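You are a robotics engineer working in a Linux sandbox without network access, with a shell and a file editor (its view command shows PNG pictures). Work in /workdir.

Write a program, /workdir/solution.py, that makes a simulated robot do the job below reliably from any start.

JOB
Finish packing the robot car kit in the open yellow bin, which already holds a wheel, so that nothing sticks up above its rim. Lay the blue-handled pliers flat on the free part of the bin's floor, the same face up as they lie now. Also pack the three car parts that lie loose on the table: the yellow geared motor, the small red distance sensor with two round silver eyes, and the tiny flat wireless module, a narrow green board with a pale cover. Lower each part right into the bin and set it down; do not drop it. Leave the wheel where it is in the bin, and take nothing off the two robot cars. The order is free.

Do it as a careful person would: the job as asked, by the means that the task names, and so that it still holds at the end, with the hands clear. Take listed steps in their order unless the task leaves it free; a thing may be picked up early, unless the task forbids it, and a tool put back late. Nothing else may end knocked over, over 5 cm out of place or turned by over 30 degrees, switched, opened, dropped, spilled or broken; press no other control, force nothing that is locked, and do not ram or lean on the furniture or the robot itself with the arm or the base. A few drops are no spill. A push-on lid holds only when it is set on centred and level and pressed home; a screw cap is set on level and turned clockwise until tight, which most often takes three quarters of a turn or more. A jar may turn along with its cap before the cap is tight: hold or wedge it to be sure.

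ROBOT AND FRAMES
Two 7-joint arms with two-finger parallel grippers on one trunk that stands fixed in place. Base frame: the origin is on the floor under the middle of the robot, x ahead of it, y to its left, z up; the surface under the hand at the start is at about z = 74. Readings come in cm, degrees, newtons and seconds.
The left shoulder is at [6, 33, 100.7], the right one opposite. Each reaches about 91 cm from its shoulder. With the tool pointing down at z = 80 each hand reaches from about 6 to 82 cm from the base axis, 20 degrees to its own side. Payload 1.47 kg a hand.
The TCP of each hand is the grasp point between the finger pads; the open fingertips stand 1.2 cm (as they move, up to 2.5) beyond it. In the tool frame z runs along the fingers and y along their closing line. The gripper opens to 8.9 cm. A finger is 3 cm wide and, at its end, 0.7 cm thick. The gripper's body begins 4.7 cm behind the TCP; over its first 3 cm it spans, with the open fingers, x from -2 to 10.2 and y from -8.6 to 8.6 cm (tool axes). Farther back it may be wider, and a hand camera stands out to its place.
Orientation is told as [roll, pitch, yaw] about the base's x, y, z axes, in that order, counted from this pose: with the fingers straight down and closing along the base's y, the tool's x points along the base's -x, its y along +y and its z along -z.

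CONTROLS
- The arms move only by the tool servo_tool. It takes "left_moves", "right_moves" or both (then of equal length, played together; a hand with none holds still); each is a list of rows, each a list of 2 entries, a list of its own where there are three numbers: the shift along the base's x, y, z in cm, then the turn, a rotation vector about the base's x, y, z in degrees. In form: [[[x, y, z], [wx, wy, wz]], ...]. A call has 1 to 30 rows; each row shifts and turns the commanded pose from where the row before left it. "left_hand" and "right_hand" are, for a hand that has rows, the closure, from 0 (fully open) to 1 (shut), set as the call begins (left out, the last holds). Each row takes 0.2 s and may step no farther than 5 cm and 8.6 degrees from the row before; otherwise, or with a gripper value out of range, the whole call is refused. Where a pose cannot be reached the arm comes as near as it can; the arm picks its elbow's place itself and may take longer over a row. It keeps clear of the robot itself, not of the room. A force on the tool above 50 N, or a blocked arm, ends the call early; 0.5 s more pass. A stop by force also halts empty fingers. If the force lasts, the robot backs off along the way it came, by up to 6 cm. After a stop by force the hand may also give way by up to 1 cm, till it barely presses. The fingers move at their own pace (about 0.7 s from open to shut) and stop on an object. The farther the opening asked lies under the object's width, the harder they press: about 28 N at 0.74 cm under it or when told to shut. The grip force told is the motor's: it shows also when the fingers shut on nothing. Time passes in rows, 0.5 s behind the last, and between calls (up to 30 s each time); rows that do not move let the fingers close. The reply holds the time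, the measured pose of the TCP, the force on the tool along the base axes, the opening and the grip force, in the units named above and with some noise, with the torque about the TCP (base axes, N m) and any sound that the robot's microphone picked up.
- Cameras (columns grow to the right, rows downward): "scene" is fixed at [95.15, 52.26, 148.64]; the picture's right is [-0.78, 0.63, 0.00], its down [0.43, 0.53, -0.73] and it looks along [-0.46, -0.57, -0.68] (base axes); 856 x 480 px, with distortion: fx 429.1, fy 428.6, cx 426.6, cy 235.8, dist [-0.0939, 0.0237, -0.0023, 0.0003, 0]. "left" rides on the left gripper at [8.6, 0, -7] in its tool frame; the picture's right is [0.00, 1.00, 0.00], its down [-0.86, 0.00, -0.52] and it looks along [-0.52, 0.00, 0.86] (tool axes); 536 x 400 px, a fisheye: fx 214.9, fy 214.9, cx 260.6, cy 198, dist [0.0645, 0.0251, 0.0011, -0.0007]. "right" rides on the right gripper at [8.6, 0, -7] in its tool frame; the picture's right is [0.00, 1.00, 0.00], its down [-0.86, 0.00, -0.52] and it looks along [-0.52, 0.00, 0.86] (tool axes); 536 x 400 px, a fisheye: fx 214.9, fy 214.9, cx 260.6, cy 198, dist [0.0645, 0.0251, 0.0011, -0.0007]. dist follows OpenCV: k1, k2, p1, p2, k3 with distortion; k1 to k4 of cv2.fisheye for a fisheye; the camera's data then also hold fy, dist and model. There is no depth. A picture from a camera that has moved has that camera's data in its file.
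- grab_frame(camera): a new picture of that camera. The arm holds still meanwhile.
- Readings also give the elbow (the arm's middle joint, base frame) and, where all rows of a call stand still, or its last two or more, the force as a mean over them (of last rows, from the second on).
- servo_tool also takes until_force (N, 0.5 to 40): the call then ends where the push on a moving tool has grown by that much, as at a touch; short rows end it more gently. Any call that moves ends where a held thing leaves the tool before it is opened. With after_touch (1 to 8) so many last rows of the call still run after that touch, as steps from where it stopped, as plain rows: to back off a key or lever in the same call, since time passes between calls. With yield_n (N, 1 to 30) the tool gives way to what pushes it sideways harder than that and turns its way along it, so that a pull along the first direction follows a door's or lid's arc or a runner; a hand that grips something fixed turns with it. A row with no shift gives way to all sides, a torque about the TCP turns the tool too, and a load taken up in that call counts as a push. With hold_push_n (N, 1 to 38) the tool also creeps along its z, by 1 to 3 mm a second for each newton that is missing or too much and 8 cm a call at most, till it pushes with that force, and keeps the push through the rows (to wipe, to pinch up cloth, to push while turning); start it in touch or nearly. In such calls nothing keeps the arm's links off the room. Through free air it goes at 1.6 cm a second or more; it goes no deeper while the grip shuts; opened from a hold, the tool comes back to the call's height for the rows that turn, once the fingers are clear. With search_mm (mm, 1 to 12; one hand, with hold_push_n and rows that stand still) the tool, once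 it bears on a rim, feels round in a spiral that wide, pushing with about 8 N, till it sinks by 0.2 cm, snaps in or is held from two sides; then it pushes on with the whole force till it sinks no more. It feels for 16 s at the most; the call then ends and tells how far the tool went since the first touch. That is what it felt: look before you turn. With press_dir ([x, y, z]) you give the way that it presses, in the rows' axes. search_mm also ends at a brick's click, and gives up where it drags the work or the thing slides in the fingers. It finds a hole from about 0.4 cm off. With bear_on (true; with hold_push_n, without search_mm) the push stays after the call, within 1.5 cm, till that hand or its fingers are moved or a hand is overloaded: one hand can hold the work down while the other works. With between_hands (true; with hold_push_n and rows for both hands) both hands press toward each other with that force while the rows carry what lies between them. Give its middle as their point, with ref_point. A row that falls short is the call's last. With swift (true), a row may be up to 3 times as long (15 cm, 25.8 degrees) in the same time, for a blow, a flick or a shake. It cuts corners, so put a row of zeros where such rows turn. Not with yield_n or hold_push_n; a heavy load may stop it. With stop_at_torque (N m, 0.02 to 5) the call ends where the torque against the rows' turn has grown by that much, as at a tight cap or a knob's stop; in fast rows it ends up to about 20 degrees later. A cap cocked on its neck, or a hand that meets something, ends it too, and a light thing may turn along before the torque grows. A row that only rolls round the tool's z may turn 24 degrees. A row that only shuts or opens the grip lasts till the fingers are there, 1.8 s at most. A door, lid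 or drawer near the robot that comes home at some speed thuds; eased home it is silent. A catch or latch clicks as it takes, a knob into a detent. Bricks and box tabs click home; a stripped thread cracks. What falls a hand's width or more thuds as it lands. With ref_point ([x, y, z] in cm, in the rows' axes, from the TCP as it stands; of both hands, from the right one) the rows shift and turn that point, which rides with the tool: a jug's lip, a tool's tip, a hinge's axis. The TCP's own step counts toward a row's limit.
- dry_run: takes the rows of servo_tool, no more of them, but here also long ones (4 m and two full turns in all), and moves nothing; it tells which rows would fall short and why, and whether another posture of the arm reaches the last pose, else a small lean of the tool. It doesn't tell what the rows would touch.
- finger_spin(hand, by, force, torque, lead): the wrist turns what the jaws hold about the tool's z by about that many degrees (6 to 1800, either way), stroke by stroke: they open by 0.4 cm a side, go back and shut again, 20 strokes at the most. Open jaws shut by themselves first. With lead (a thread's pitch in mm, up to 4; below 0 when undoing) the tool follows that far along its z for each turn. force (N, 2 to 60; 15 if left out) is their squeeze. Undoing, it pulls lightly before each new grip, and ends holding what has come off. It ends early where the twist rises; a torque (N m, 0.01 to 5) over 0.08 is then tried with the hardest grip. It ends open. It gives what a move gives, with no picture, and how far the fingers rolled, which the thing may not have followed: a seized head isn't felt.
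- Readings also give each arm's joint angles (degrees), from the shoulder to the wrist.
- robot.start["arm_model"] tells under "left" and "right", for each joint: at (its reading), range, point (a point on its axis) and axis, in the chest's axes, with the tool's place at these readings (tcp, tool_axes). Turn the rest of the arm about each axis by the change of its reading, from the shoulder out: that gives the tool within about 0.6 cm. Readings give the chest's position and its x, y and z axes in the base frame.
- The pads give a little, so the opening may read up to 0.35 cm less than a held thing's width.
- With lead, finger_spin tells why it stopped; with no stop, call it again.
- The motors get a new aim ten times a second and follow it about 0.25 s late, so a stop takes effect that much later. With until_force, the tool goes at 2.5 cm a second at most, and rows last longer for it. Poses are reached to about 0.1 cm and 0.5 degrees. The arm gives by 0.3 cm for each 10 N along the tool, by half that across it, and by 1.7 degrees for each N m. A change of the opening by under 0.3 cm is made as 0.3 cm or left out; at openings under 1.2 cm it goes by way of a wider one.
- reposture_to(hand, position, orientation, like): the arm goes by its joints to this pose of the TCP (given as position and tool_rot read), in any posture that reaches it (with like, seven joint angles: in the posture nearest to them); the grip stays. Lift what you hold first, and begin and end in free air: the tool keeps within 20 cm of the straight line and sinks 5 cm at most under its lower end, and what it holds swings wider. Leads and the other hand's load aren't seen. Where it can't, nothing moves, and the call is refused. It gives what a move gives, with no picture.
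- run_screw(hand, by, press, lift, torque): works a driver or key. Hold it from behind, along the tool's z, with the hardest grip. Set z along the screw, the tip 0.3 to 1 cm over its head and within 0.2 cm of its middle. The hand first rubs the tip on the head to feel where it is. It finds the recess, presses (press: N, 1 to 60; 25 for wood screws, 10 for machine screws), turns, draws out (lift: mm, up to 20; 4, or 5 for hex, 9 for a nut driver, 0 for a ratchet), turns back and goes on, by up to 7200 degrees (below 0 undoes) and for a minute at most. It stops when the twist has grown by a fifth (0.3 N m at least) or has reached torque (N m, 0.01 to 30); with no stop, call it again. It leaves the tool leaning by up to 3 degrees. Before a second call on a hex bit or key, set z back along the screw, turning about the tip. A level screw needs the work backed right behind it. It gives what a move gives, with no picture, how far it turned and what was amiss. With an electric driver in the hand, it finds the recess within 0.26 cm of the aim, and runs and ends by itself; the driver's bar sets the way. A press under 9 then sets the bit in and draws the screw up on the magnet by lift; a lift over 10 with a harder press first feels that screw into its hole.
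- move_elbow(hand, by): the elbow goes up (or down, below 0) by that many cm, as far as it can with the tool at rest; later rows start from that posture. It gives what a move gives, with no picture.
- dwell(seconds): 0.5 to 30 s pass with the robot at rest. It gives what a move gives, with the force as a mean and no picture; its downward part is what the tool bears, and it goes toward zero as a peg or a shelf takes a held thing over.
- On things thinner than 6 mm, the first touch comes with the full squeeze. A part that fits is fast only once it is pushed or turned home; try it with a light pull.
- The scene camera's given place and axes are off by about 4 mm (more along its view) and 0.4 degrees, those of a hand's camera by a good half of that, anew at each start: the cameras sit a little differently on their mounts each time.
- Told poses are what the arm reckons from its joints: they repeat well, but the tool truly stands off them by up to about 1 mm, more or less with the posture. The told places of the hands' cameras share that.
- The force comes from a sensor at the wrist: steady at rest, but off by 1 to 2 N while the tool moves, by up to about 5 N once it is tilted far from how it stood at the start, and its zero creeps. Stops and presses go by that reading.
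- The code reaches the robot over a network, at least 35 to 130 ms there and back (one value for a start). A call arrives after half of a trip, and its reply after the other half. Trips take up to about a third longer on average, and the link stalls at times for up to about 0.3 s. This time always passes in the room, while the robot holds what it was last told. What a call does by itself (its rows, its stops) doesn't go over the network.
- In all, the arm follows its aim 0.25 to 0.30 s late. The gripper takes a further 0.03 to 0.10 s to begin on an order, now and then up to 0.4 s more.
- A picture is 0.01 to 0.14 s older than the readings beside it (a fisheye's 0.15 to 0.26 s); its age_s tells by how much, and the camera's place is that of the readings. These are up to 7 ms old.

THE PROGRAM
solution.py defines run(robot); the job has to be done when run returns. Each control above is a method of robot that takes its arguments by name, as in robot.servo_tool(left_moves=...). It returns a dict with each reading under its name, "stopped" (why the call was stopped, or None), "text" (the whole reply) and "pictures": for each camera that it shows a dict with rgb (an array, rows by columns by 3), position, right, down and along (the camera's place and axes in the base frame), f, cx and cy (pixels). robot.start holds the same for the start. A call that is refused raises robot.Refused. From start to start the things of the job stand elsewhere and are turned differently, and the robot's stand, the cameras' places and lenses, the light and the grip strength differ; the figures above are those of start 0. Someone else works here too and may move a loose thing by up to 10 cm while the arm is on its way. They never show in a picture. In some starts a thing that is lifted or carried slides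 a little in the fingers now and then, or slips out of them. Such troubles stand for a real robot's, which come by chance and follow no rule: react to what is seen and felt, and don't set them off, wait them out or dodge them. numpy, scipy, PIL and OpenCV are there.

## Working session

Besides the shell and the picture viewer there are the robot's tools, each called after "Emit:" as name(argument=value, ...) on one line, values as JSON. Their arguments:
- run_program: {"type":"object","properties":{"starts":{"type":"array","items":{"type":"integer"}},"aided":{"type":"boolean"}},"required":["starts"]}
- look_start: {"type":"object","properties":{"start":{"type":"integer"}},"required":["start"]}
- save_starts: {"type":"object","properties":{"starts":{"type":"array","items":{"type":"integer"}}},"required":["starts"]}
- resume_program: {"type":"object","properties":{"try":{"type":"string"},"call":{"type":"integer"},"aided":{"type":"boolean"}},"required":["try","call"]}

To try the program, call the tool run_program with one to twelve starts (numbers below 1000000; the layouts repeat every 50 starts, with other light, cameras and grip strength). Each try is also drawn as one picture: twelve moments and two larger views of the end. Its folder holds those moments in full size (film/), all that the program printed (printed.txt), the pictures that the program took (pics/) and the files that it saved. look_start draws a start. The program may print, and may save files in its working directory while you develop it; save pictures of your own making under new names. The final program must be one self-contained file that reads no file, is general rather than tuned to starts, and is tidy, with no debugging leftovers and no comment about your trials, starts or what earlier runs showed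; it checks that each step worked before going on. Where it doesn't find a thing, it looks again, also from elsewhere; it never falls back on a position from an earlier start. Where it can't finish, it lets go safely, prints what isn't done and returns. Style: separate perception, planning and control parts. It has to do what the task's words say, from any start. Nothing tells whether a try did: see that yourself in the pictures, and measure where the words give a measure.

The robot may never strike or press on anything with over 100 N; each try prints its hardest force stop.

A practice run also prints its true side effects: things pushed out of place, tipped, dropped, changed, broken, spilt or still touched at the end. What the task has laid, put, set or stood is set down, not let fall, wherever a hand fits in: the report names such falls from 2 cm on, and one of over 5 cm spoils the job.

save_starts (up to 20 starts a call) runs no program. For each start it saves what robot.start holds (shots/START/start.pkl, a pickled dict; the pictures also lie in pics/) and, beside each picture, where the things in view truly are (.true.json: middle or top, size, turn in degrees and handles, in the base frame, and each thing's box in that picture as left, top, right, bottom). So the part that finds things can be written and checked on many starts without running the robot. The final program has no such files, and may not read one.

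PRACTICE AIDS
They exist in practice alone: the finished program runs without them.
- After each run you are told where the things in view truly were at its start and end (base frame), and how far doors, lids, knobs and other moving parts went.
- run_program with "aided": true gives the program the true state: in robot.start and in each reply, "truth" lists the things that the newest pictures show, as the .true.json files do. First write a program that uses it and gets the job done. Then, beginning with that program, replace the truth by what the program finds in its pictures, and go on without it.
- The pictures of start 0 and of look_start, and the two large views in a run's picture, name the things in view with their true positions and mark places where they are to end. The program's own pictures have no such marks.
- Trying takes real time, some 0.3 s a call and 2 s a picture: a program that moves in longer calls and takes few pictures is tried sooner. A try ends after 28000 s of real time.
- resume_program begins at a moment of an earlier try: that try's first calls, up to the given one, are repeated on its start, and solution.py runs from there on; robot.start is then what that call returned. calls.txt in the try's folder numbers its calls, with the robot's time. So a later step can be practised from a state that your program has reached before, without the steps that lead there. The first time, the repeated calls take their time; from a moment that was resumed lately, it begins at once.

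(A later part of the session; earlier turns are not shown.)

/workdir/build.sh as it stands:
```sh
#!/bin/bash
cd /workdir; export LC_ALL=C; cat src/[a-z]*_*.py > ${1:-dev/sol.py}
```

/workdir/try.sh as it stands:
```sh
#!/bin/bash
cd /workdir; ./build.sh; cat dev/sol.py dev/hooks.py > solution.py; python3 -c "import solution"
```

```bash
cd /workdir && sed -n 315,340p src/g_plan.py; sed -n 1,330p src/h_control.py
```

```text
def way_in(kinematics, obstacles, grasp, thing):
    """The pose high above from which an arm comes down to a grasp, or None if it cannot get there and lift the thing."""
    tool, stand_off, load = grasp.tool_pose(thing), grasp.approach(thing)[0], grasp.load(thing)
    outward = heading(bearing(thing.position - kinematics.shoulder))
    if not all(reaches(kinematics, obstacles, pose) for pose in (tool.shifted(outward), stand_off)):
        return None
    if way_up(kinematics, obstacles, lift_off(obstacles, load, tool), load.points, SAFE_Z) is None:
        return None
    return way_up(kinematics, obstacles, stand_off, hand_points(round(grasp.opening, 1)), SAFE_Z)


def plain_set_down(floor, thing):
    """The level in the bin (its floor, if there is room) and the cost of setting down from a plain grasp."""
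    grasps = [grasp for grasp in grasp_choices(floor.kind, thing)
              if grasp.awkwardness() < 0.1 and grasp.tilt >= 0]
    for level in LEVELS:
        costs = [cost for grasp in grasps for cost, _ in floor.options(grasp.load(thing), level)[:1]]
        if costs:
            return level, min(costs)
    return FLOOR_HEIGHT, 5.0


def plan_pick(scene, sighting, arms, last_hand, shunned):
    """The cheapest clear and reachable grasp, counting what it leaves for setting the thing down."""
    kind, thing = sighting.kind, sighting.pose
    obstacles, floor = scene.obstacle_field(kind), FloorPlan(scene, kind)


# ======================================================================================================
# Control
# ======================================================================================================

class Setback(Exception):
    """A step did not work out and has to be tried afresh."""


class DeadEnd(Setback):
    """A setback that trying again will not mend."""


class Link:
    """The robot and its newest readings."""

    def __init__(self, robot):
        self.robot = robot
        self.readings = robot.start

    def call(self, control, **arguments):
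        try:
            self.readings = getattr(self.robot, control)(**arguments)
        except self.robot.Refused as refusal:
            raise Setback(f"{control} was refused: {refusal}") from refusal
        return self.readings["stopped"]


class Arm:
    """One arm with its gripper, its camera and what it holds."""
    STILL = [[0.0, 0.0, 0.0], [0.0, 0.0, 0.0]]

    def __init__(self, link, name):
        self.link, self.name = link, name
        self.kinematics = Kinematics(link.robot.start, name)
        self.first_picture = (link.robot.start["pictures"][name], self.pose, self.opening)
        self.camera = Camera(*self.first_picture[:2])
        self.side = np.sign(self.kinematics.shoulder[1])
        self.load = None

    def reading(self, key):
        return np.array(self.link.readings[f"{self.name}_{key}"], float)

    @property
    def pose(self):
        return Pose(self.reading("position"), tool_axes(*self.reading("tool_rot")[::-1]))

    @property
    def joints(self):
        return np.radians(self.reading("joint angles"))

    @property
    def opening(self):
        return float(np.clip(self.reading("grip_width"), 0.0, FULL_OPENING))

    @property
    def points(self):
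        return self.load.points if self.load else hand_points(round(self.opening, 1))

    def call(self, control, **arguments):
        """Use a control and make sure that the load is still there afterwards."""
        stopped = self.link.call(control, **arguments)
        if self.load and stopped:
            self.link.call("dwell", seconds=0.8)
        if self.load and self.opening < 0.25:
            self.load = None
            raise Setback("it slipped out of the fingers")
        return stopped

    def servo(self, rows, **options):
        for first in range(0, len(rows), 30):
            stopped = self.call("servo_tool", **{f"{self.name}_moves": rows[first:first + 30]}, **options)
            if stopped:
                return stopped
        return None

    def follow(self, poses, **options):
        """Go through closely spaced poses; tells why the move was cut short, if it was."""
        rows = [[(b.position - a.position).tolist(), Rotation.from_matrix(b.axes @ a.axes.T).as_rotvec(degrees=True).tolist()]
                for a, b in zip([self.pose] + poses, poses)]
        return self.servo(rows, **options)

    def travel(self, poses, **options):
        """Go through closely spaced poses and check that the tool got to the last."""
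        stopped = self.follow(poses, **options)
        if not stopped and not alike(self.pose, poses[-1], 0.25, 1.2) and alike(self.pose, poses[-1], 3.0, 15.0):
            stopped = self.follow(blend(self.pose, poses[-1], 1.0), **options)
        if stopped or not alike(self.pose, poses[-1], 0.5, 2.5):
            raise Setback(stopped or "the tool did not get to its pose")

    def move(self, pose, spacing=3.5, **options):
        self.travel(blend(self.pose, pose, spacing), **options)

    def swing(self, pose):
        """Go to a pose high above the table by the joints, ending with the elbow up."""
        joints = self.kinematics.solve(pose)
        if joints is None:
            raise Setback("a pose is out of reach")
        stopped = self.call("reposture_to", hand=self.name, position=pose.position.tolist(),
                            orientation=tool_angles(pose.axes)[::-1].tolist(), like=np.degrees(joints).tolist())
        if stopped:
            raise Setback(stopped)

    def set_opening(self, opening):
        self.servo([self.STILL] * 2, **{f"{self.name}_hand": float(np.clip(1 - opening / FULL_OPENING, 0, 1))})

    def release(self, play):
        """Open the fingers by a little and return where that leaves the thing."""
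        sighting, self.load = self.load.sighting(self.pose), None
        self.set_opening(self.opening + play)
        return sighting

    def feel_down(self, depth, force):
        """Creep down until something is touched; tells whether it was."""
        return self.servo([[[0.0, 0.0, -0.08], [0.0, 0.0, 0.0]]] * int(np.ceil(depth / 0.08)), until_force=force) is not None

    def picture(self):
        self.call("dwell", seconds=0.5)
        return self.link.robot.grab_frame(camera=self.name)["pictures"][self.name], self.pose, self.opening

    def look(self):
        return View(self.camera, *self.picture())

    def parking(self):
        return Pose(np.array([28.0, 45.0 * self.side, SAFE_Z + 10]), tool_axes(120 * self.side))


class Team:
    """Both arms. One at a time works over the table while the other waits at the side."""

    def __init__(self, robot):
        self.link = Link(robot)
        self.arms = {name: Arm(self.link, name) for name in ("left", "right")}
        self.active = None
        self.scene = None

    def rise(self, arm):
        """Take the hand up to where it can swing freely."""
        if lowest(arm.pose, arm.points) < SAFE_Z - 0.6:
            top = self.scene and way_up(arm.kinematics, self.scene.obstacle_field(), arm.pose, arm.points, SAFE_Z)
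            arm.move(top or at_height(arm.pose, arm.points, SAFE_Z))

    def park(self, arm):
        if not alike(arm.pose, arm.parking(), 2.0):
            self.rise(arm)
            arm.swing(arm.parking())

    def withdraw(self):
        for arm in self.arms.values():
            try:
                self.park(arm)
            except Setback as setback:
                print(f"The {arm.name} hand did not get clear: {setback}")

    def bring(self, arm, pose, opening):
        """Bring an empty hand to a pose high above the table."""
        for other in self.arms.values():
            if other is not arm:
                self.park(other)
        self.active = arm
        self.rise(arm)
        if abs(arm.opening - opening) > 0.3:
            arm.set_opening(opening)
        arm.swing(pose)

    def picture_from(self, arm, place, tilts):
        """A picture with the camera high above the table, or None where the arm cannot get there."""
        pose = viewpoint(arm.kinematics, arm.camera.mount, np.r_[place[:2], TABLE_Z], tilts)
        if pose is None:
            return None
        try:
            self.bring(arm, pose, FULL_OPENING)
        except Setback:
            return None
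        return arm.picture()

    def low_picture_from(self, arm, place):
        """A slanting picture from low over the table, or None where there is no room for that."""
        poses = low_viewpoint(arm.kinematics, arm.camera.mount, self.scene.obstacle_field(), np.r_[place[:2], TABLE_Z])
        if poses is None:
            return None
        try:
            self.bring(arm, poses[0], NARROW_OPENING)
            arm.move(poses[1])
        except Setback:
            return None
        return arm.picture()

    def nearest_arm(self, place):
        return min(self.arms.values(), key=lambda arm: np.linalg.norm(place - arm.kinematics.shoulder) - 8 * (arm is self.active))


class Scout:
    """Takes the pictures and keeps the scene up to date."""
    SEEN = 0.48
    SEEN_IN_BIN = 0.42

    def __init__(self, team):
        self.team = team
        self.matchers = {kind: Matcher(kind) for kind in KINDS}
        self.bin_matchers = {kind: BinMatcher(kind) for kind in KINDS}
        self.scene = None

    def sweep(self, arm, shift=0.0):
        """Pictures of this arm's half of the table."""
        for x, y in ((42, 37), (63, 37), (84, 37), (84, 12), (63, 12), (42, 12)):
            picture = self.team.picture_from(arm, [x, (y + shift) * arm.side], (15, 0, 31) if x < 50 else (31, 40))
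            if picture is not None:
                yield picture

    def first_views(self, arm):
        """Views of this arm's half of the table, whose pictures also serve to calibrate its camera."""
        pictures = [arm.first_picture, *self.sweep(arm)]
        arm.camera.calibrate([picture for picture, _, _ in pictures])
        return [View(arm.camera, *picture) for picture in pictures]

    def survey(self):
        """Find the bin and the things, and map the free room."""
        arms = self.team.arms.values()
        views = [view for arm in arms for view in self.first_views(arm)]
        bin_pose = find_bin(views)
        for shift in (-8.0, 8.0):
            if bin_pose is None:
                views = [view for arm in arms for view in self.look_over(arm, shift)]
                bin_pose = find_bin(views)
        if bin_pose is None:
            raise DeadEnd("the bin is not to be seen")
        self.scene = self.team.scene = Scene(bin_pose, find_wheel(views, bin_pose))
        for kind in KINDS:
            self.note(self.sightings(kind, views), kind.sure)
        for view in views:
            self.map(view)

    def sightings(self, kind, views, expected=None, in_shade=False):
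        """Where on the table the views may show a thing, best first; in the bin, if it is expected there."""
        in_bin = expected and self.scene.in_bin(expected.position)
        matcher = (self.bin_matchers if in_bin else self.matchers)[kind]

        def allowed(place):
            if in_bin:
                return self.scene.on_bin_floor(place)
            return not self.scene.in_bin(place) and (not expected or np.linalg.norm(place - expected.position) < 16)

        if expected:
            x, y, yaw = *expected.position[:2], bearing(expected.axes[:, 0])
            return matcher.search(views, allowed, [kind.resting(x, y, yaw, roll, matcher.LEVEL) for roll in kind.rolls])
        return matcher.search(views, allowed, ShadeMatcher().hints(views, allowed) if in_shade and kind is MODULE else [])

    def note(self, sightings, least):
        """Enter the best of the sightings in the scene if it scores high enough; tells whether it did."""
        if not sightings or sightings[0].score < least:
            return False
        self.scene.loose[sightings[0].kind] = sightings[0]
        return True

    def recognise(self, kind, views, expected):
        """Enter a thing if the views show it about where it is expected or, beyond doubt, a little way off."""
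        def near(sighting):
            return alike(sighting.pose, expected, 3.0, 181.0)

        found = [sighting for sighting in self.sightings(kind, views, expected) if near(sighting) or sighting.score >= kind.sure]
        found.sort(key=lambda sighting: -sighting.score - 0.1 * near(sighting) - 0.06 * alike(sighting.pose, expected))
        return self.note(found, self.SEEN)

    def map(self, view):
        in_sight = [sighting for kind, sighting in self.scene.loose.items() if self.matchers[kind].scores(view, [sighting.pose])[0][0] > 0.4]
        self.scene.clutter.carve(view, in_sight, self.scene.bin_pose)

    def look_over(self, arm, shift=0.0):
        return (View(arm.camera, *picture) for picture in self.sweep(arm, shift))

    def look_into_bin(self):
        """Views from above the bin, one at a time."""
        for offset in ((0, -4), (0, 4), (0, -11), (6, -2)):
            picture = self.team.picture_from(self.team.active, self.scene.bin_pose.apply([*offset, 0]), (31, 15, 0))
            if picture is not None:
                yield View(self.team.active.camera, *picture)

    def look_around(self, place):
        """Views from above and about a place, one at a time."""
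        arm = self.team.nearest_arm(place)
        axes = turn(bearing(place - arm.kinematics.shoulder))
        for offset in ((0, 0), (6, 9), (6, -9), (-10, 8), (-10, -8), (12, 0)):
            picture = self.team.picture_from(arm, place + axes @ [*offset, 0], (31, 45, 15, 0))
            if picture is not None:
                view = View(arm.camera, *picture)
                self.map(view)
                yield view

    def look_low(self, places):
        """Views from low over those of the places where there is room, one at a time."""
        for place in places:
            arm = self.team.nearest_arm(place)
            picture = self.team.low_picture_from(arm, place)
            if picture is not None:
                view = View(arm.camera, *picture)
                self.map(view)
                yield view

    def look_closely(self, place):
        """Low views of a place from the sides that face the robot."""
        axes = turn(bearing(place - self.team.nearest_arm(place).kinematics.shoulder))
        return self.look_low(place + axes @ [*offset, 0] for offset in ((-15, 0), (-11, 8), (-11, -8), (-9, 0), (-5, 5), (-5, -5)))

    def look_under(self):
        """Low views of the edges of the tall clutter, which may hide something."""
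        places = lattice(steps(40, -40, 10), steps(50, 80, 10), [TABLE_Z])[:, [1, 0, 2]]
        return self.look_low(places[self.scene.clutter.distances(self.scene.bin_pose)(places + [14, 0, 8]) < 1.0])

    def locate(self, kind):
        """Look for a thing until sure of it: where it was last, all over the table, under the clutter's edges,
        and at last closely at each of the likeliest places."""
        last = self.scene.loose.get(kind)
        if last and last.score:
            return
        views = list(itertools.islice(self.look_around(last.pose.position), 3)) if last else []
        if views and self.recognise(kind, views, last.pose):
            return
        for arm in sorted(self.team.arms.values(), key=lambda arm: arm is not self.team.active):
            views += self.look_over(arm)
            if self.note(self.sightings(kind, views), kind.sure):
                return
        views += self.look_under()
        likely = []
        for sighting in self.sightings(kind, views, in_shade=True):
            if self.note([sighting], kind.sure):
                return
            if len(likely) < 3 and all(np.linalg.norm(sighting.pose.position - place) > 5 for place in likely):
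                likely.append(sighting.pose.position)
```

```bash
cd /workdir && sed -n 330,650p src/h_control.py
```

```text
                likely.append(sighting.pose.position)
        for place in likely:
            views += itertools.islice(self.look_closely(place), 4)
        if not self.note(self.sightings(kind, views, in_shade=True), 0.95 * kind.sure):
            raise DeadEnd("it is not to be seen")

    def watch(self, place):
        """A function that tells how far the clutter about a place has been pushed since the start."""
        robot = self.team.link.robot
        watch = Watch(robot.start["pictures"]["scene"], self.scene, place)
        return lambda: watch.shift(robot.grab_frame(camera="scene")["pictures"]["scene"])

    def measure_load(self, arm):
        """Correct the place of the held thing in the fingers from a picture over the table."""
        found = self.matchers[arm.load.kind].refine([arm.look()], arm.load.sighting(arm.pose).pose)
        if found.score > self.SEEN:
            arm.load = replace(arm.load, held=arm.pose.inverse() @ found.pose)

    def measure_over_bin(self, arm):
        """Measure the bin afresh from just above it, and the held thing too if it has clearly slid."""
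        view, carried = arm.look(), arm.load.sighting(arm.pose)
        bin_pose = refit_bin(view, self.scene.bin_pose, carried)
        if bin_pose is None:
            raise Setback("the bin is not where it was")
        self.scene.bin_pose = bin_pose
        found = self.bin_matchers[carried.kind].refine([view], carried.pose)
        if found.score > 0.65 and not alike(found.pose, carried.pose, 0.9, 25.0):
            arm.load = replace(arm.load, held=arm.pose.inverse() @ found.pose)

    def see_in_bin(self, kind, views):
        """Enter where in the bin the views show a thing; tells whether they do."""
        scene = self.scene
        found = self.sightings(kind, views, scene.bin_pose @ scene.packed[kind] if kind in scene.packed else scene.bin_pose)
        if not found or found[0].score < self.SEEN_IN_BIN:
            return False
        scene.packed[kind] = scene.bin_pose.inverse() @ found[0].pose
        return True

    def confirm(self, kind):
        """Look into the bin for a thing that has left the hand, and note what has to be taken up again."""
        scene, views = self.scene, []
        scene.loose.pop(kind, None)
        for view in self.look_into_bin():
            views.append(view)
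            if self.see_in_bin(kind, views):
                for other in [other for other in scene.packed if other is not kind]:
                    self.see_in_bin(other, views)
                if kind is PLIERS and not scene.lies_clear(kind):
                    scene.loose[kind] = Sighting(kind, scene.bin_pose @ scene.packed[kind], 1.0)
                return
        if kind in scene.packed:
            if self.note(self.sightings(kind, list(self.look_over(self.team.active))), kind.sure):
                del scene.packed[kind]
            else:
                print(f"{kind.name}: it was set down in the bin, but is not to be seen there")


class Packer:
    """Handles one thing at a time: picks it up, carries it and sets it down."""
    TRIES = 6
    HARMLESS_PUSH = 1.3

    def __init__(self, team, scout):
        self.team, self.scout, self.scene = team, scout, scout.scene
        self.shunned = {kind: [] for kind in KINDS}
        self.strokes = []

    @property
    def chains(self):
        return {name: arm.kinematics for name, arm in self.team.arms.items()}

    def plan(self, kind):
        """Plan a pick, looking at the thing's surroundings from more sides while they seem tight; None if they are."""
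        self.scout.locate(kind)
        place = self.scene.loose[kind].pose.position
        from_above, from_low = self.scout.look_around(place), self.scout.look_closely(place)
        for views, bearable in ((from_above, 1.2), (from_above, 1.2), (from_low, 4.0), (from_low, 4.0), ((), np.inf)):
            plan = plan_pick(self.scene, self.scene.loose[kind], self.chains, self.team.active.name, self.shunned[kind])
            if plan is not None and plan.strain + (plan.target is None) * REGRASP_COST <= bearable:
                return plan
            list(itertools.islice(views, 3))
        return None

    def close_in(self, arm, plan):
        """Bring the hand to the stand-off and return the thing's pose as seen from there."""
        grasp, kind = plan.grasp, plan.grasp.kind
        expected = self.scene.loose[kind].pose
        self.team.bring(arm, plan.entry, grasp.opening)
        arm.move(grasp.approach(expected)[0])
        view = arm.look()
        self.scene.guess(kind, expected)
        if not self.scout.recognise(kind, [view], expected) or not alike(self.scene.loose[kind].pose, expected, 1.5, 15.0):
            raise Setback("it does not lie as it did")
        self.scout.map(view)
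        thing = self.scene.loose[kind].pose
        if grasp_room(grasp, thing, self.scene.obstacle_field(kind)) < 0.1:
            raise Setback("the hand has no room there")
        return thing

    def pinch(self, arm, grasp, thing):
        """Go down until the fingertips touch the surface, then close on the thing and lift it a little."""
        approach, tool = grasp.approach(thing), grasp.tool_pose(thing)
        try:
            arm.move(approach[0])
            arm.move(approach[-1], 0.5, until_force=5.0)
            touched = arm.feel_down(LAST_DESCENT + 1.0, 2.5)
            if not touched or arm.pose.position[2] > tool.position[2] + 0.3:
                raise Setback("the fingertips did not meet the surface where it should be")
            growth = (tip_reach(grasp.site.width) - tip_reach(grasp.opening)) * -tool.axes[2, 2]
            arm.servo([[[0.0, 0.0, 0.1 + max(growth, 0.0)], [0.0, 0.0, 0.0]]])
            arm.set_opening(0.0)
            if abs(arm.opening - grasp.site.width) > 0.55:
                raise Setback(f"the fingers closed to {arm.opening:.1f} cm")
        except Setback:
            self.scene.guess(grasp.kind, thing)
            arm.set_opening(max(grasp.opening, arm.opening + RELEASE_PLAY))
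            arm.travel(through([arm.pose, arm.pose.shifted(UP * LAST_DESCENT), approach[0]], 1.0))
            raise
        load = grasp.load(thing)
        held = arm.pose.inverse() @ tool @ load.held
        arm.load = replace(load, held=held.shifted([0, -held.apply(grasp.site.point)[1], 0]), width=arm.opening)
        del self.scene.loose[grasp.kind]
        self.scene.packed.pop(grasp.kind, None)
        raised = arm.pose.shifted(UP * 0.4)
        arm.travel(through([arm.pose, raised, lift_off(self.scene.obstacle_field(), arm.load, raised)], 1.0))

    def carry(self, arm, goal):
        poses = plan_carry(self.scene, arm.kinematics, arm.load, arm.pose, arm.joints, goal)
        if poses is not None:
            arm.travel(poses)
            return
        top = way_up(arm.kinematics, self.scene.obstacle_field(), goal, arm.points, SAFE_Z)
        if top is None:
            raise Setback("there is no clear way to carry it")
        self.team.rise(arm)
        arm.swing(top)
        arm.travel(through([arm.pose, arm.load.cradled(top), top, goal]) if arm.load.site.free_side else blend(arm.pose, goal, 3.0))

    def lower(self, arm, pose, depth):
        """Lower the load until it bears on something. If that is not near the pose, take it up again."""
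        start = arm.pose
        touched = (arm.follow(blend(start, pose.shifted(UP * 1.2), 0.5), until_force=5.0)
                   or arm.feel_down(1.2 + depth, 3.0))
        if touched and arm.pose.position[2] < pose.position[2] + 1.3:
            return True
        arm.move(start, 2.0)
        return False

    def stow(self, arm, plan):
        """Carry the load into the bin, set it down and take the hand out."""
        self.carry(arm, over_bin(self.scene.bin_pose @ plan.target, arm.points))
        shunned = []
        for _ in range(3):
            self.scout.measure_over_bin(arm)
            target = plan_set_down(self.scene, arm.kinematics, arm.load, arm.pose, plan.level, shunned)
            if target is None:
                break
            pose = self.scene.bin_pose @ target
            if not alike(arm.pose, over_bin(pose, arm.points), 3.0, 20.0):
                self.carry(arm, over_bin(pose, arm.points))
            arm.move(over_bin(pose, arm.points))
            if self.lower(arm, pose, plan.level + 0.8):
                sighting = arm.release(RELEASE_PLAY)
                self.scene.packed[sighting.kind] = self.scene.bin_pose.inverse() @ sighting.pose
                arm.move(over_bin(arm.pose, arm.points), 1.0)
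                return
            shunned.append(target)
        raise Setback("it could not be set down in the bin")

    def put_on_table(self, arm, tool, next_grasp=None):
        """Set the load down at an open place near the given tool pose, where it can be taken anew."""
        pose = open_place(self.scene, arm.kinematics, arm.load, tool, next_grasp)
        if pose is None:
            raise Setback("there is no open place for it")
        self.carry(arm, pose.shifted(UP * 4.0))
        if not self.lower(arm, pose, 1.2):
            raise Setback("it did not come to rest on the table")
        sighting = arm.release(2.0)
        self.scene.guess(sighting.kind, sighting.pose)
        arm.move(arm.pose.shifted(UP * 0.5 - arm.pose.axes[:, 2] * STAND_OFF), 2.0)

    def let_go(self, arm, tool):
        """Get rid of the load without letting it fall: on the open table, turned as it lay or as it is held now,
        else on whatever is below."""
        turned = turn(tool_angles(arm.pose.axes)[0] - tool_angles(tool.axes)[0]) @ tool.axes
        for near in (tool, Pose(arm.pose.position, turned)):
            if arm.load:
                with contextlib.suppress(Setback):
                    self.put_on_table(arm, near)
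        if arm.load:
            start = arm.pose
            arm.follow(blend(start, at_height(start, arm.points, TABLE_Z - 1.0), 0.3), until_force=3.0)
            arm.release(RELEASE_PLAY)
            arm.move(start, 2.0)

    def reach_in(self, arm, poses, place):
        """Go through poses in short steps, and back again if the clutter about the place starts to move along."""
        pushed = self.scout.watch(place)
        limit = max(self.HARMLESS_PUSH, pushed() + 0.4)
        way = [arm.pose] + through([arm.pose] + poses, 0.35)
        for index in range(1, len(way), 2):
            try:
                arm.travel(way[index:index + 2], until_force=6.0)
                if pushed() > limit:
                    raise Setback("they push the clutter along")
            except Setback:
                arm.travel(through([arm.pose] + way[index - 1::-1], 0.4))
                raise

    def rake(self, arm, stroke):
        """Make a stroke with the held pliers. They give a little in the fingers as their jaws come to rest on the table."""
        self.carry(arm, stroke.tool_legs(arm.load)[0][0].shifted(UP * 2.5))
        self.scout.measure_load(arm)
        legs = stroke.tool_legs(arm.load)
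        start = legs[0][0]
        arm.move(start.shifted(UP * 1.5))
        arm.follow(blend(arm.pose, start.shifted(-0.6 * UP), 0.15), until_force=4.0)
        lift = UP * (arm.pose.position[2] + 0.12 - start.position[2])
        going, leaving = ([tool.shifted(lift) for tool in leg] for leg in legs)
        self.strokes.append(stroke)
        self.scene.guess(stroke.thing.kind, stroke.thing.pose)
        try:
            self.reach_in(arm, going, stroke.thing.pose.position)
            self.scene.guess(stroke.thing.kind, stroke.track[-1])
            arm.travel(through([arm.pose] + leaving, 0.4), until_force=6.0)
        finally:
            arm.move(arm.pose.shifted(UP * 2.0))

    def handle(self, plan, use):
        """Pick a thing up and use it. If it is still in the fingers afterwards, it goes back on the table."""
        arm, kind = self.team.arms[plan.hand], plan.grasp.kind
        before = self.scene.loose[kind]
        try:
            self.pinch(arm, plan.grasp, self.close_in(arm, plan))
            use(arm)
        except Setback as setback:
            print(f"{kind.name}: {setback}")
            if alike(self.scene.loose.get(kind, before).pose, before.pose, 1.5, 15.0):
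                self.shunned[kind].append(plan.grasp)
        if arm.load:
            self.let_go(arm, plan.grasp.tool_pose(before.pose))
        if kind in self.scene.packed or kind not in self.scene.loose:
            self.scout.confirm(kind)

    def take(self, plan):
        """One go at a thing, which ends in the bin or at a better place on the table."""
        self.handle(plan, lambda arm: plan.target and self.stow(arm, plan))

    def pack_neighbours(self, kind):
        """Pack the parts that lie near a thing, as far as the hand has room at them."""
        place = self.scene.loose[kind].pose.position
        for other, sighting in list(self.scene.loose.items()):
            if other not in (kind, PLIERS) and np.linalg.norm(sighting.pose.position - place) < 25:
                plan = self.plan(other)
                if plan is not None:
                    self.take(plan)

    def lay_ready(self, grasp, course):
        """Lay the pliers along a course at a place where the hand has room for a grasp."""
        plan = self.plan(PLIERS)
        if plan is not None:
            pliers = Pose(self.scene.loose[PLIERS].pose.position, turn(course))
            self.handle(plan, lambda arm: self.put_on_table(arm, pliers @ arm.load.held.inverse(), grasp))

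    def make_room(self, kind):
        """A plan to pick a thing up. While the hand has no room at it, it is raked out with the pliers."""
        for _ in range(self.TRIES):
            plan = self.plan(kind)
            if plan is not None:
                return plan
            pushed = self.scout.watch(self.scene.loose[kind].pose.position)
            if kind is PLIERS or PLIERS in self.scene.packed or pushed() > self.HARMLESS_PUSH + 1.0:
                break
            self.pack_neighbours(kind)
            self.scout.locate(PLIERS)
            pick, stroke = plan_rake(self.scene, self.scene.loose[kind], self.chains, self.shunned[PLIERS], self.strokes)
            if pick is None:
                break
            if pick.entry is None:
                self.lay_ready(pick.grasp, stroke.course)
            else:
                self.handle(pick, functools.partial(self.rake, stroke=stroke))
        raise DeadEnd("there is no room for the hand at it")

    def pack(self, kind):
        self.take(self.make_room(kind))
        return self.scene.done(kind)

    def persist(self, step, kind):
        """Repeat a step until it tells that it is done, or the thing is packed."""
        for _ in range(self.TRIES):
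            try:
                if self.scene.done(kind) or step(kind):
                    return
            except Setback as setback:
                print(f"{kind.name}: {setback}")
                if isinstance(setback, DeadEnd):
                    return

    def pack_all(self):
        """The pliers may be needed as a rake, so the parts that go in after them are checked for room first."""
        for kind in KINDS[KINDS.index(PLIERS) + 1:]:
            self.persist(self.make_room, kind)
        for kind in KINDS:
            self.persist(self.pack, kind)


def run(robot):
    team = Team(robot)
    scout = Scout(team)
    try:
        scout.survey()
        Packer(team, scout).pack_all()
    except Setback as setback:
        print(f"Stopped: {setback}")
    team.withdraw()
    left = [kind.name for kind in KINDS if not (scout.scene and scout.scene.done(kind))]
    print("Not done: " + ", ".join(left) if left else "Everything is packed.")
```

```bash
cd /workdir && ./try.sh && cp -r src bak/src_045 && cat dev/hooks.py && cat dev/lg.sh && ls runs | sed 's/.*start//' | sort -n | uniq | tr '\n' ' '
```

```text
# ---------------- DEV HOOKS ----------------
import builtins as _bi, pickle as _pk, time as _tm
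np.set_printoptions(precision=2, suppress=True, linewidth=170)
_T = {}
_N = [0]
_L = [None, 0]
_t0 = _tm.process_time()
def _log(*a):
    with open('log.txt', 'a') as f: _bi.print('[%3.0f|%d]' % (_L[0].readings['t'], _L[1]), *a, file=f)
def print(*a): _log('!!', *a)
_call = Link.call
def _lcall(self, control, **k):
    _L[0] = self; _L[1] += 1
    r = _call(self, control, **k)
    if r and 'as much as was asked' not in r: _log('STOP', control, r[:160])
    return r
Link.call = _lcall
def _true(kind):
    t = _T.get(kind.name)
    if t is None: return None
    x, y = t['centre'][:2]
    if kind.name == 'pliers':
        p = np.array([x, y, 0]) + 0.78 * heading(t['yaw'] + 90); x, y = p[:2]
    return Pose(np.array([x, y, t['centre'][2]]), turn(t['yaw'] + {MOTOR: 90, SENSOR: 3, MODULE: -14}.get(kind, 0)))
def _cmp(kind, pose):
    t = _true(kind)
    return '' if t is None else 'err %s %.0f tilt %s/%.0f' % (pose.position - t.position, wrap(bearing(pose.axes[:, 0]) - bearing(t.axes[:, 0])), _T[kind.name]['tilt'], np.degrees(np.arccos(np.clip(pose.axes[2, 2], -1, 1))))
def _picture(self):
    self.call("dwell", seconds=0.5)
    r = self.link.robot.grab_frame(camera=self.name); _L[1] += 1
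    if r.get('truth'): _T.clear()
    for t in r.get('truth') or []:
        if 'centre' in t: _T[t['name']] = t
    p = r['pictures'][self.name]
    ld = self.load and dict(kind=self.load.kind.name, held=(self.load.held.position, self.load.held.axes), site=self.load.site.point)
    sc = _SC[0] and dict(bin=(_SC[0].bin_pose.position, _SC[0].bin_pose.axes), packed={k.name: (v.position, v.axes) for k, v in _SC[0].packed.items()})
    _pk.dump(dict(p, hand=self.name, tool=(self.pose.position, self.pose.axes), w=self.opening, truth=r.get('truth'), stage=_STAGE[-1], load=ld, scene=sc), open('v%03d.pkl' % _N[0], 'wb')); _N[0] += 1
    if self.load: _log('  held #%d w %.2f' % (_N[0] - 1, self.opening), _cmp(self.load.kind, self.pose @ self.load.held))
    return p, self.pose, self.opening
Arm.picture = _picture
_STAGE = ['']
_SC = [None]
def _wrap(cls, name, after=None):
    if not hasattr(cls, name): return
    f = getattr(cls, name)
    def g(self, *a, **k):
        _STAGE.append(name)
        try: r = f(self, *a, **k)
        finally: _STAGE.pop()
        if after:
            m = after(self, r, *a, **k)
            if m is not None: _log(name, m)
        return r
    setattr(cls, name, g)
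def _plan(self, p, *a):
    if p is None: return None
    g = p.grasp
    return '%s %s site %s flip %d skew %d tilt %d lean %d play %.1f strain %.2f cost %.2f lvl %.1f -> %s%s' % (g.kind.name[:6], p.hand, np.array(g.site.point[:2] + (g.site.width,)), g.flip, g.skew, g.tilt, g.lean, g.play, p.strain, p.cost, p.level, 'FETCH' if p.target is None else '%s %s' % (p.target.position[:2], tool_angles(p.target.axes)), '')
def _binerr(self):
    _SC[0] = self.scene
    b = self.scene.bin_pose; t = _T.get('parts bin')
    return '%s %.1f %s' % (b.position[:2], bearing(b.axes[:, 0]), '' if t is None else 'true %s %s' % (t['centre'][:2], t['yaw']))
def _loose(s, k): return '%.2f %s' % (s.scene.loose[k].score, s.scene.loose[k].pose.position[:2]) if k in s.scene.loose else '-'
def _packed(s, k): return _cmp(k, s.scene.bin_pose @ s.scene.packed[k]) + ' at %s' % s.scene.packed[k].position if k in s.scene.packed else 'not packed'
_wrap(Scout, 'survey', lambda s, r: _binerr(s) + ' wheel %s ' % s.scene.wheel + ' | '.join(k.name[:4] + ' ' + _loose(s, k) for k in KINDS))
_wrap(Packer, 'plan', _plan)
_locate = Scout.locate
def _loc(s, k):
    n = _N[0]; _STAGE.append('search')
    try: _locate(s, k)
    finally:
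        _STAGE.pop()
        if _N[0] > n: _log('search #%d-%d' % (n, _N[0] - 1), _loose(s, k))
Scout.locate = _loc
_wrap(Scout, 'measure_load', lambda s, r, arm: _cmp(arm.load.kind, arm.pose @ arm.load.held))
_wrap(Packer, 'close_in', lambda s, r, arm, p: '#%d %.2f %s' % (_N[0] - 1, s.scene.loose[p.grasp.kind].score, _cmp(p.grasp.kind, r)))
def _pinch(s, r, arm, g, thing):
    ob = s.scene.obstacle_field(); c = clearance(ob, [arm.pose], arm.points)
    if c < 0.6: _log('!! tight lift %.2f intr %.1f' % (c, intrusion(ob, headroom(ob), through([g.tool_pose(thing), arm.pose], 0.5), arm.points)))
    return 'w %.2f held %s' % (arm.opening, arm.load.held.position)
_wrap(Packer, 'pinch', _pinch)
_wu = way_up
def way_up(k, ob, pose, points, h):
    r = _wu(k, ob, pose, points, h)
    if r is None and _STAGE[-1] not in ('plan', '', 'search'): _log('!! no way up in', _STAGE[-1], '%.2f' % clearance(ob, [pose], points))
    return r
_wrap(Packer, 'carry', lambda s, r, arm, *a: 'w %.2f q %s elbow z %.0f' % (arm.opening, arm.reading('joint angles').round(), arm.reading('elbow')[2]))
_mob = Scout.measure_over_bin
def _mob2(s, arm):
    h = arm.load.held; _mob(s, arm); _log('measure_bin', _binerr(s))
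    if arm.load.held is not h: _log('!! load corrected by', arm.load.held.position - h.position, angle_between(arm.load.held.axes, h.axes))
Scout.measure_over_bin = _mob2
_wrap(Packer, 'lower', lambda s, r, arm, pose, *a, **k: '%s early %.2f at %s %s F %s w %.2f' % (r, _Z[0] - pose.position[2], (s.scene.bin_pose.inverse() @ pose).position, tool_angles(pose.axes).round(), arm.reading('force'), arm.opening))
_wrap(Packer, 'stow')
_wrap(Scout, 'confirm', lambda s, r, k: '#%d %s %s bin %s' % (_N[0] - 1, s.scene.done(k), _packed(s, k), _binerr(s)))
_wrap(Packer, 'put_on_table', lambda *a: '')
_wrap(Packer, 'let_go', lambda *a: '')
_wrap(Packer, 'lay_ready', lambda s, r, g, c: _log('!! LAID READY', g.flip, g.tilt, c, _loose(s, PLIERS)))

import gzip as _gz
_init = Setback.__init__
def _sinit(self, *a):
    _init(self, *a)
    if _SC[0] is not None:
        s = _SC[0]; P = lambda p: (p.position, p.axes)
        arms = _TEAM[0].arms
        d = dict(bin=P(s.bin_pose), wheel=s.wheel, solid=np.packbits(s.clutter.solid), table=s.clutter.table, loose={k.name: P(v.pose) for k, v in s.loose.items()},
                 packed={k.name: P(v) for k, v in s.packed.items()}, readings={k: v for k, v in _L[0].readings.items() if k != 'pictures'},
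                 start={k: v for k, v in _L[0].robot.start.items() if k != 'pictures'},
                 loads={n: (a.load.kind.name, a.load.kind.sites.index(a.load.site), P(a.load.held), a.load.width, a.load.up) for n, a in arms.items() if a.load})
        _pk.dump(d, _gz.open('scene%03d.gz' % _L[1], 'wb'))
    _log('  setback', str(self)[:60], 'in', _STAGE[-1])
Setback.__init__ = _sinit
_TEAM = [None]
_wrap(Team, '__init__', lambda s, *a: _TEAM.__setitem__(0, s))

_Z = [0]
_servo = Arm.servo
def _sv(self, rows, **o):
    r = _servo(self, rows, **o)
    if 'until_force' in o: _Z[0] = self.pose.position[2]
    return r
Arm.servo = _sv

_S = []
_shift = Watch.shift
def _sh(self, p):
    r = _shift(self, p); _S.append(r); _L[1] += 1; return r
Watch.shift = _sh
_rake = Packer.rake
def _wrake(self, arm, stroke):
    s = stroke; _S.clear()
    _log('!! RAKE %s u%.0f tilt %.0f %s %s from %s to %s' % (arm.name[0], arm.load.site.point[0], tool_angles(s.tool_legs(arm.load)[0][0].axes)[1], type(s).__name__, [v for v in vars(s).values() if isinstance(v, (int, float))], s.track[0].position[:2].round(1), s.track[-1].position[:2].round(1)))
    try: return _rake(self, arm, s)
    finally:
        _log('pushes', np.round(_S, 1)); m = max(_S + [0])
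        _log('!! car moved max %.1f end %.1f' % (m, self.scout.watch(s.thing.pose.position)())); arm.picture()
Packer.rake = _wrake
#!/bin/bash
# short digest of runs: lg.sh 016
for d in /workdir/runs/$1*; do echo "== $(basename $d) $(tail -1 $d/log.txt | cut -d']' -f1)]"; 
python3 - $d/log.txt <<'PY'
import sys,re
out=[]
for l in open(sys.argv[1]):
    m=re.match(r'\[ *(\d+)\|(\d+)\] +(.*)',l)
    if not m: continue
    n,t=m.group(2),m.group(3)
    if t.startswith('plan'):
        g=re.search(r'plan (\w+) (\w)\w+ site \[.* (\S+) *\] flip \S+ skew (\S+) tilt (\S+) lean (\S+) play \S+ strain (\S+) cost \S+ lvl (\S+) -> (.*)',t)
        out.append('\n  %s %s w%s s%s t%s l%s st%s%s%s'%(g[1][:4],g[2],g[3],g[4],g[5],g[6],g[7],'' if g[8]=='0.4' else ' L'+g[8],(' FETCH' if 'FETCH' in g[9] else '')+(g[9][g[9].index(' SLIDE'):] if 'SLIDE' in g[9] else '')))
    elif t.startswith('close_in'): out.append(' c'+t.split()[1]+':'+t.split()[2])
    elif t.startswith('lower'): out.append(' low%s%s'%('' if 'True' in t else '-FAIL',t.split()[3]))
    elif t.startswith('held'):
        e=re.search(r'err \[(.*?)\] (\S+) tilt (\S+)/(\S+)',t)
        if e:
            v=[float(x) for x in e[1].split()]
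            if max(map(abs,v))>.45 or abs(float(e[2]))>8: out.append(' HELD(%s)'%t[5:])
    elif t.startswith('setback'): out.append(' <%s @%s>'%(t[8:],n))
    elif t.startswith('STOP'): out.append(' STOP@%s(%s)'%(n,t[5:110]))
    elif t.startswith('search'): out.append(' '+t)
    elif t.startswith('confirm'): out.append(' ok:'+t.split()[2])
    elif t.startswith('!!') and ':' not in t: out.append(' '+t)
print(''.join(out)[1:])
PY
done
0 1 2 3 4 5 6 7 8 9 10 11 12 13 14 15 16 17 18 19 20 21 22 23 24 25 26 27 28 29 30 31 32 33 34 35 36 37 38 39 50 51 52 54 55 56 57 58 59 61 63 65 68 71 78 79 87 89 101 103 105 106 107 110 112 114 115 116 117 118 119 128 137 150 151 153 154 155 156 157 158 159 160 165 201 207 215 
```

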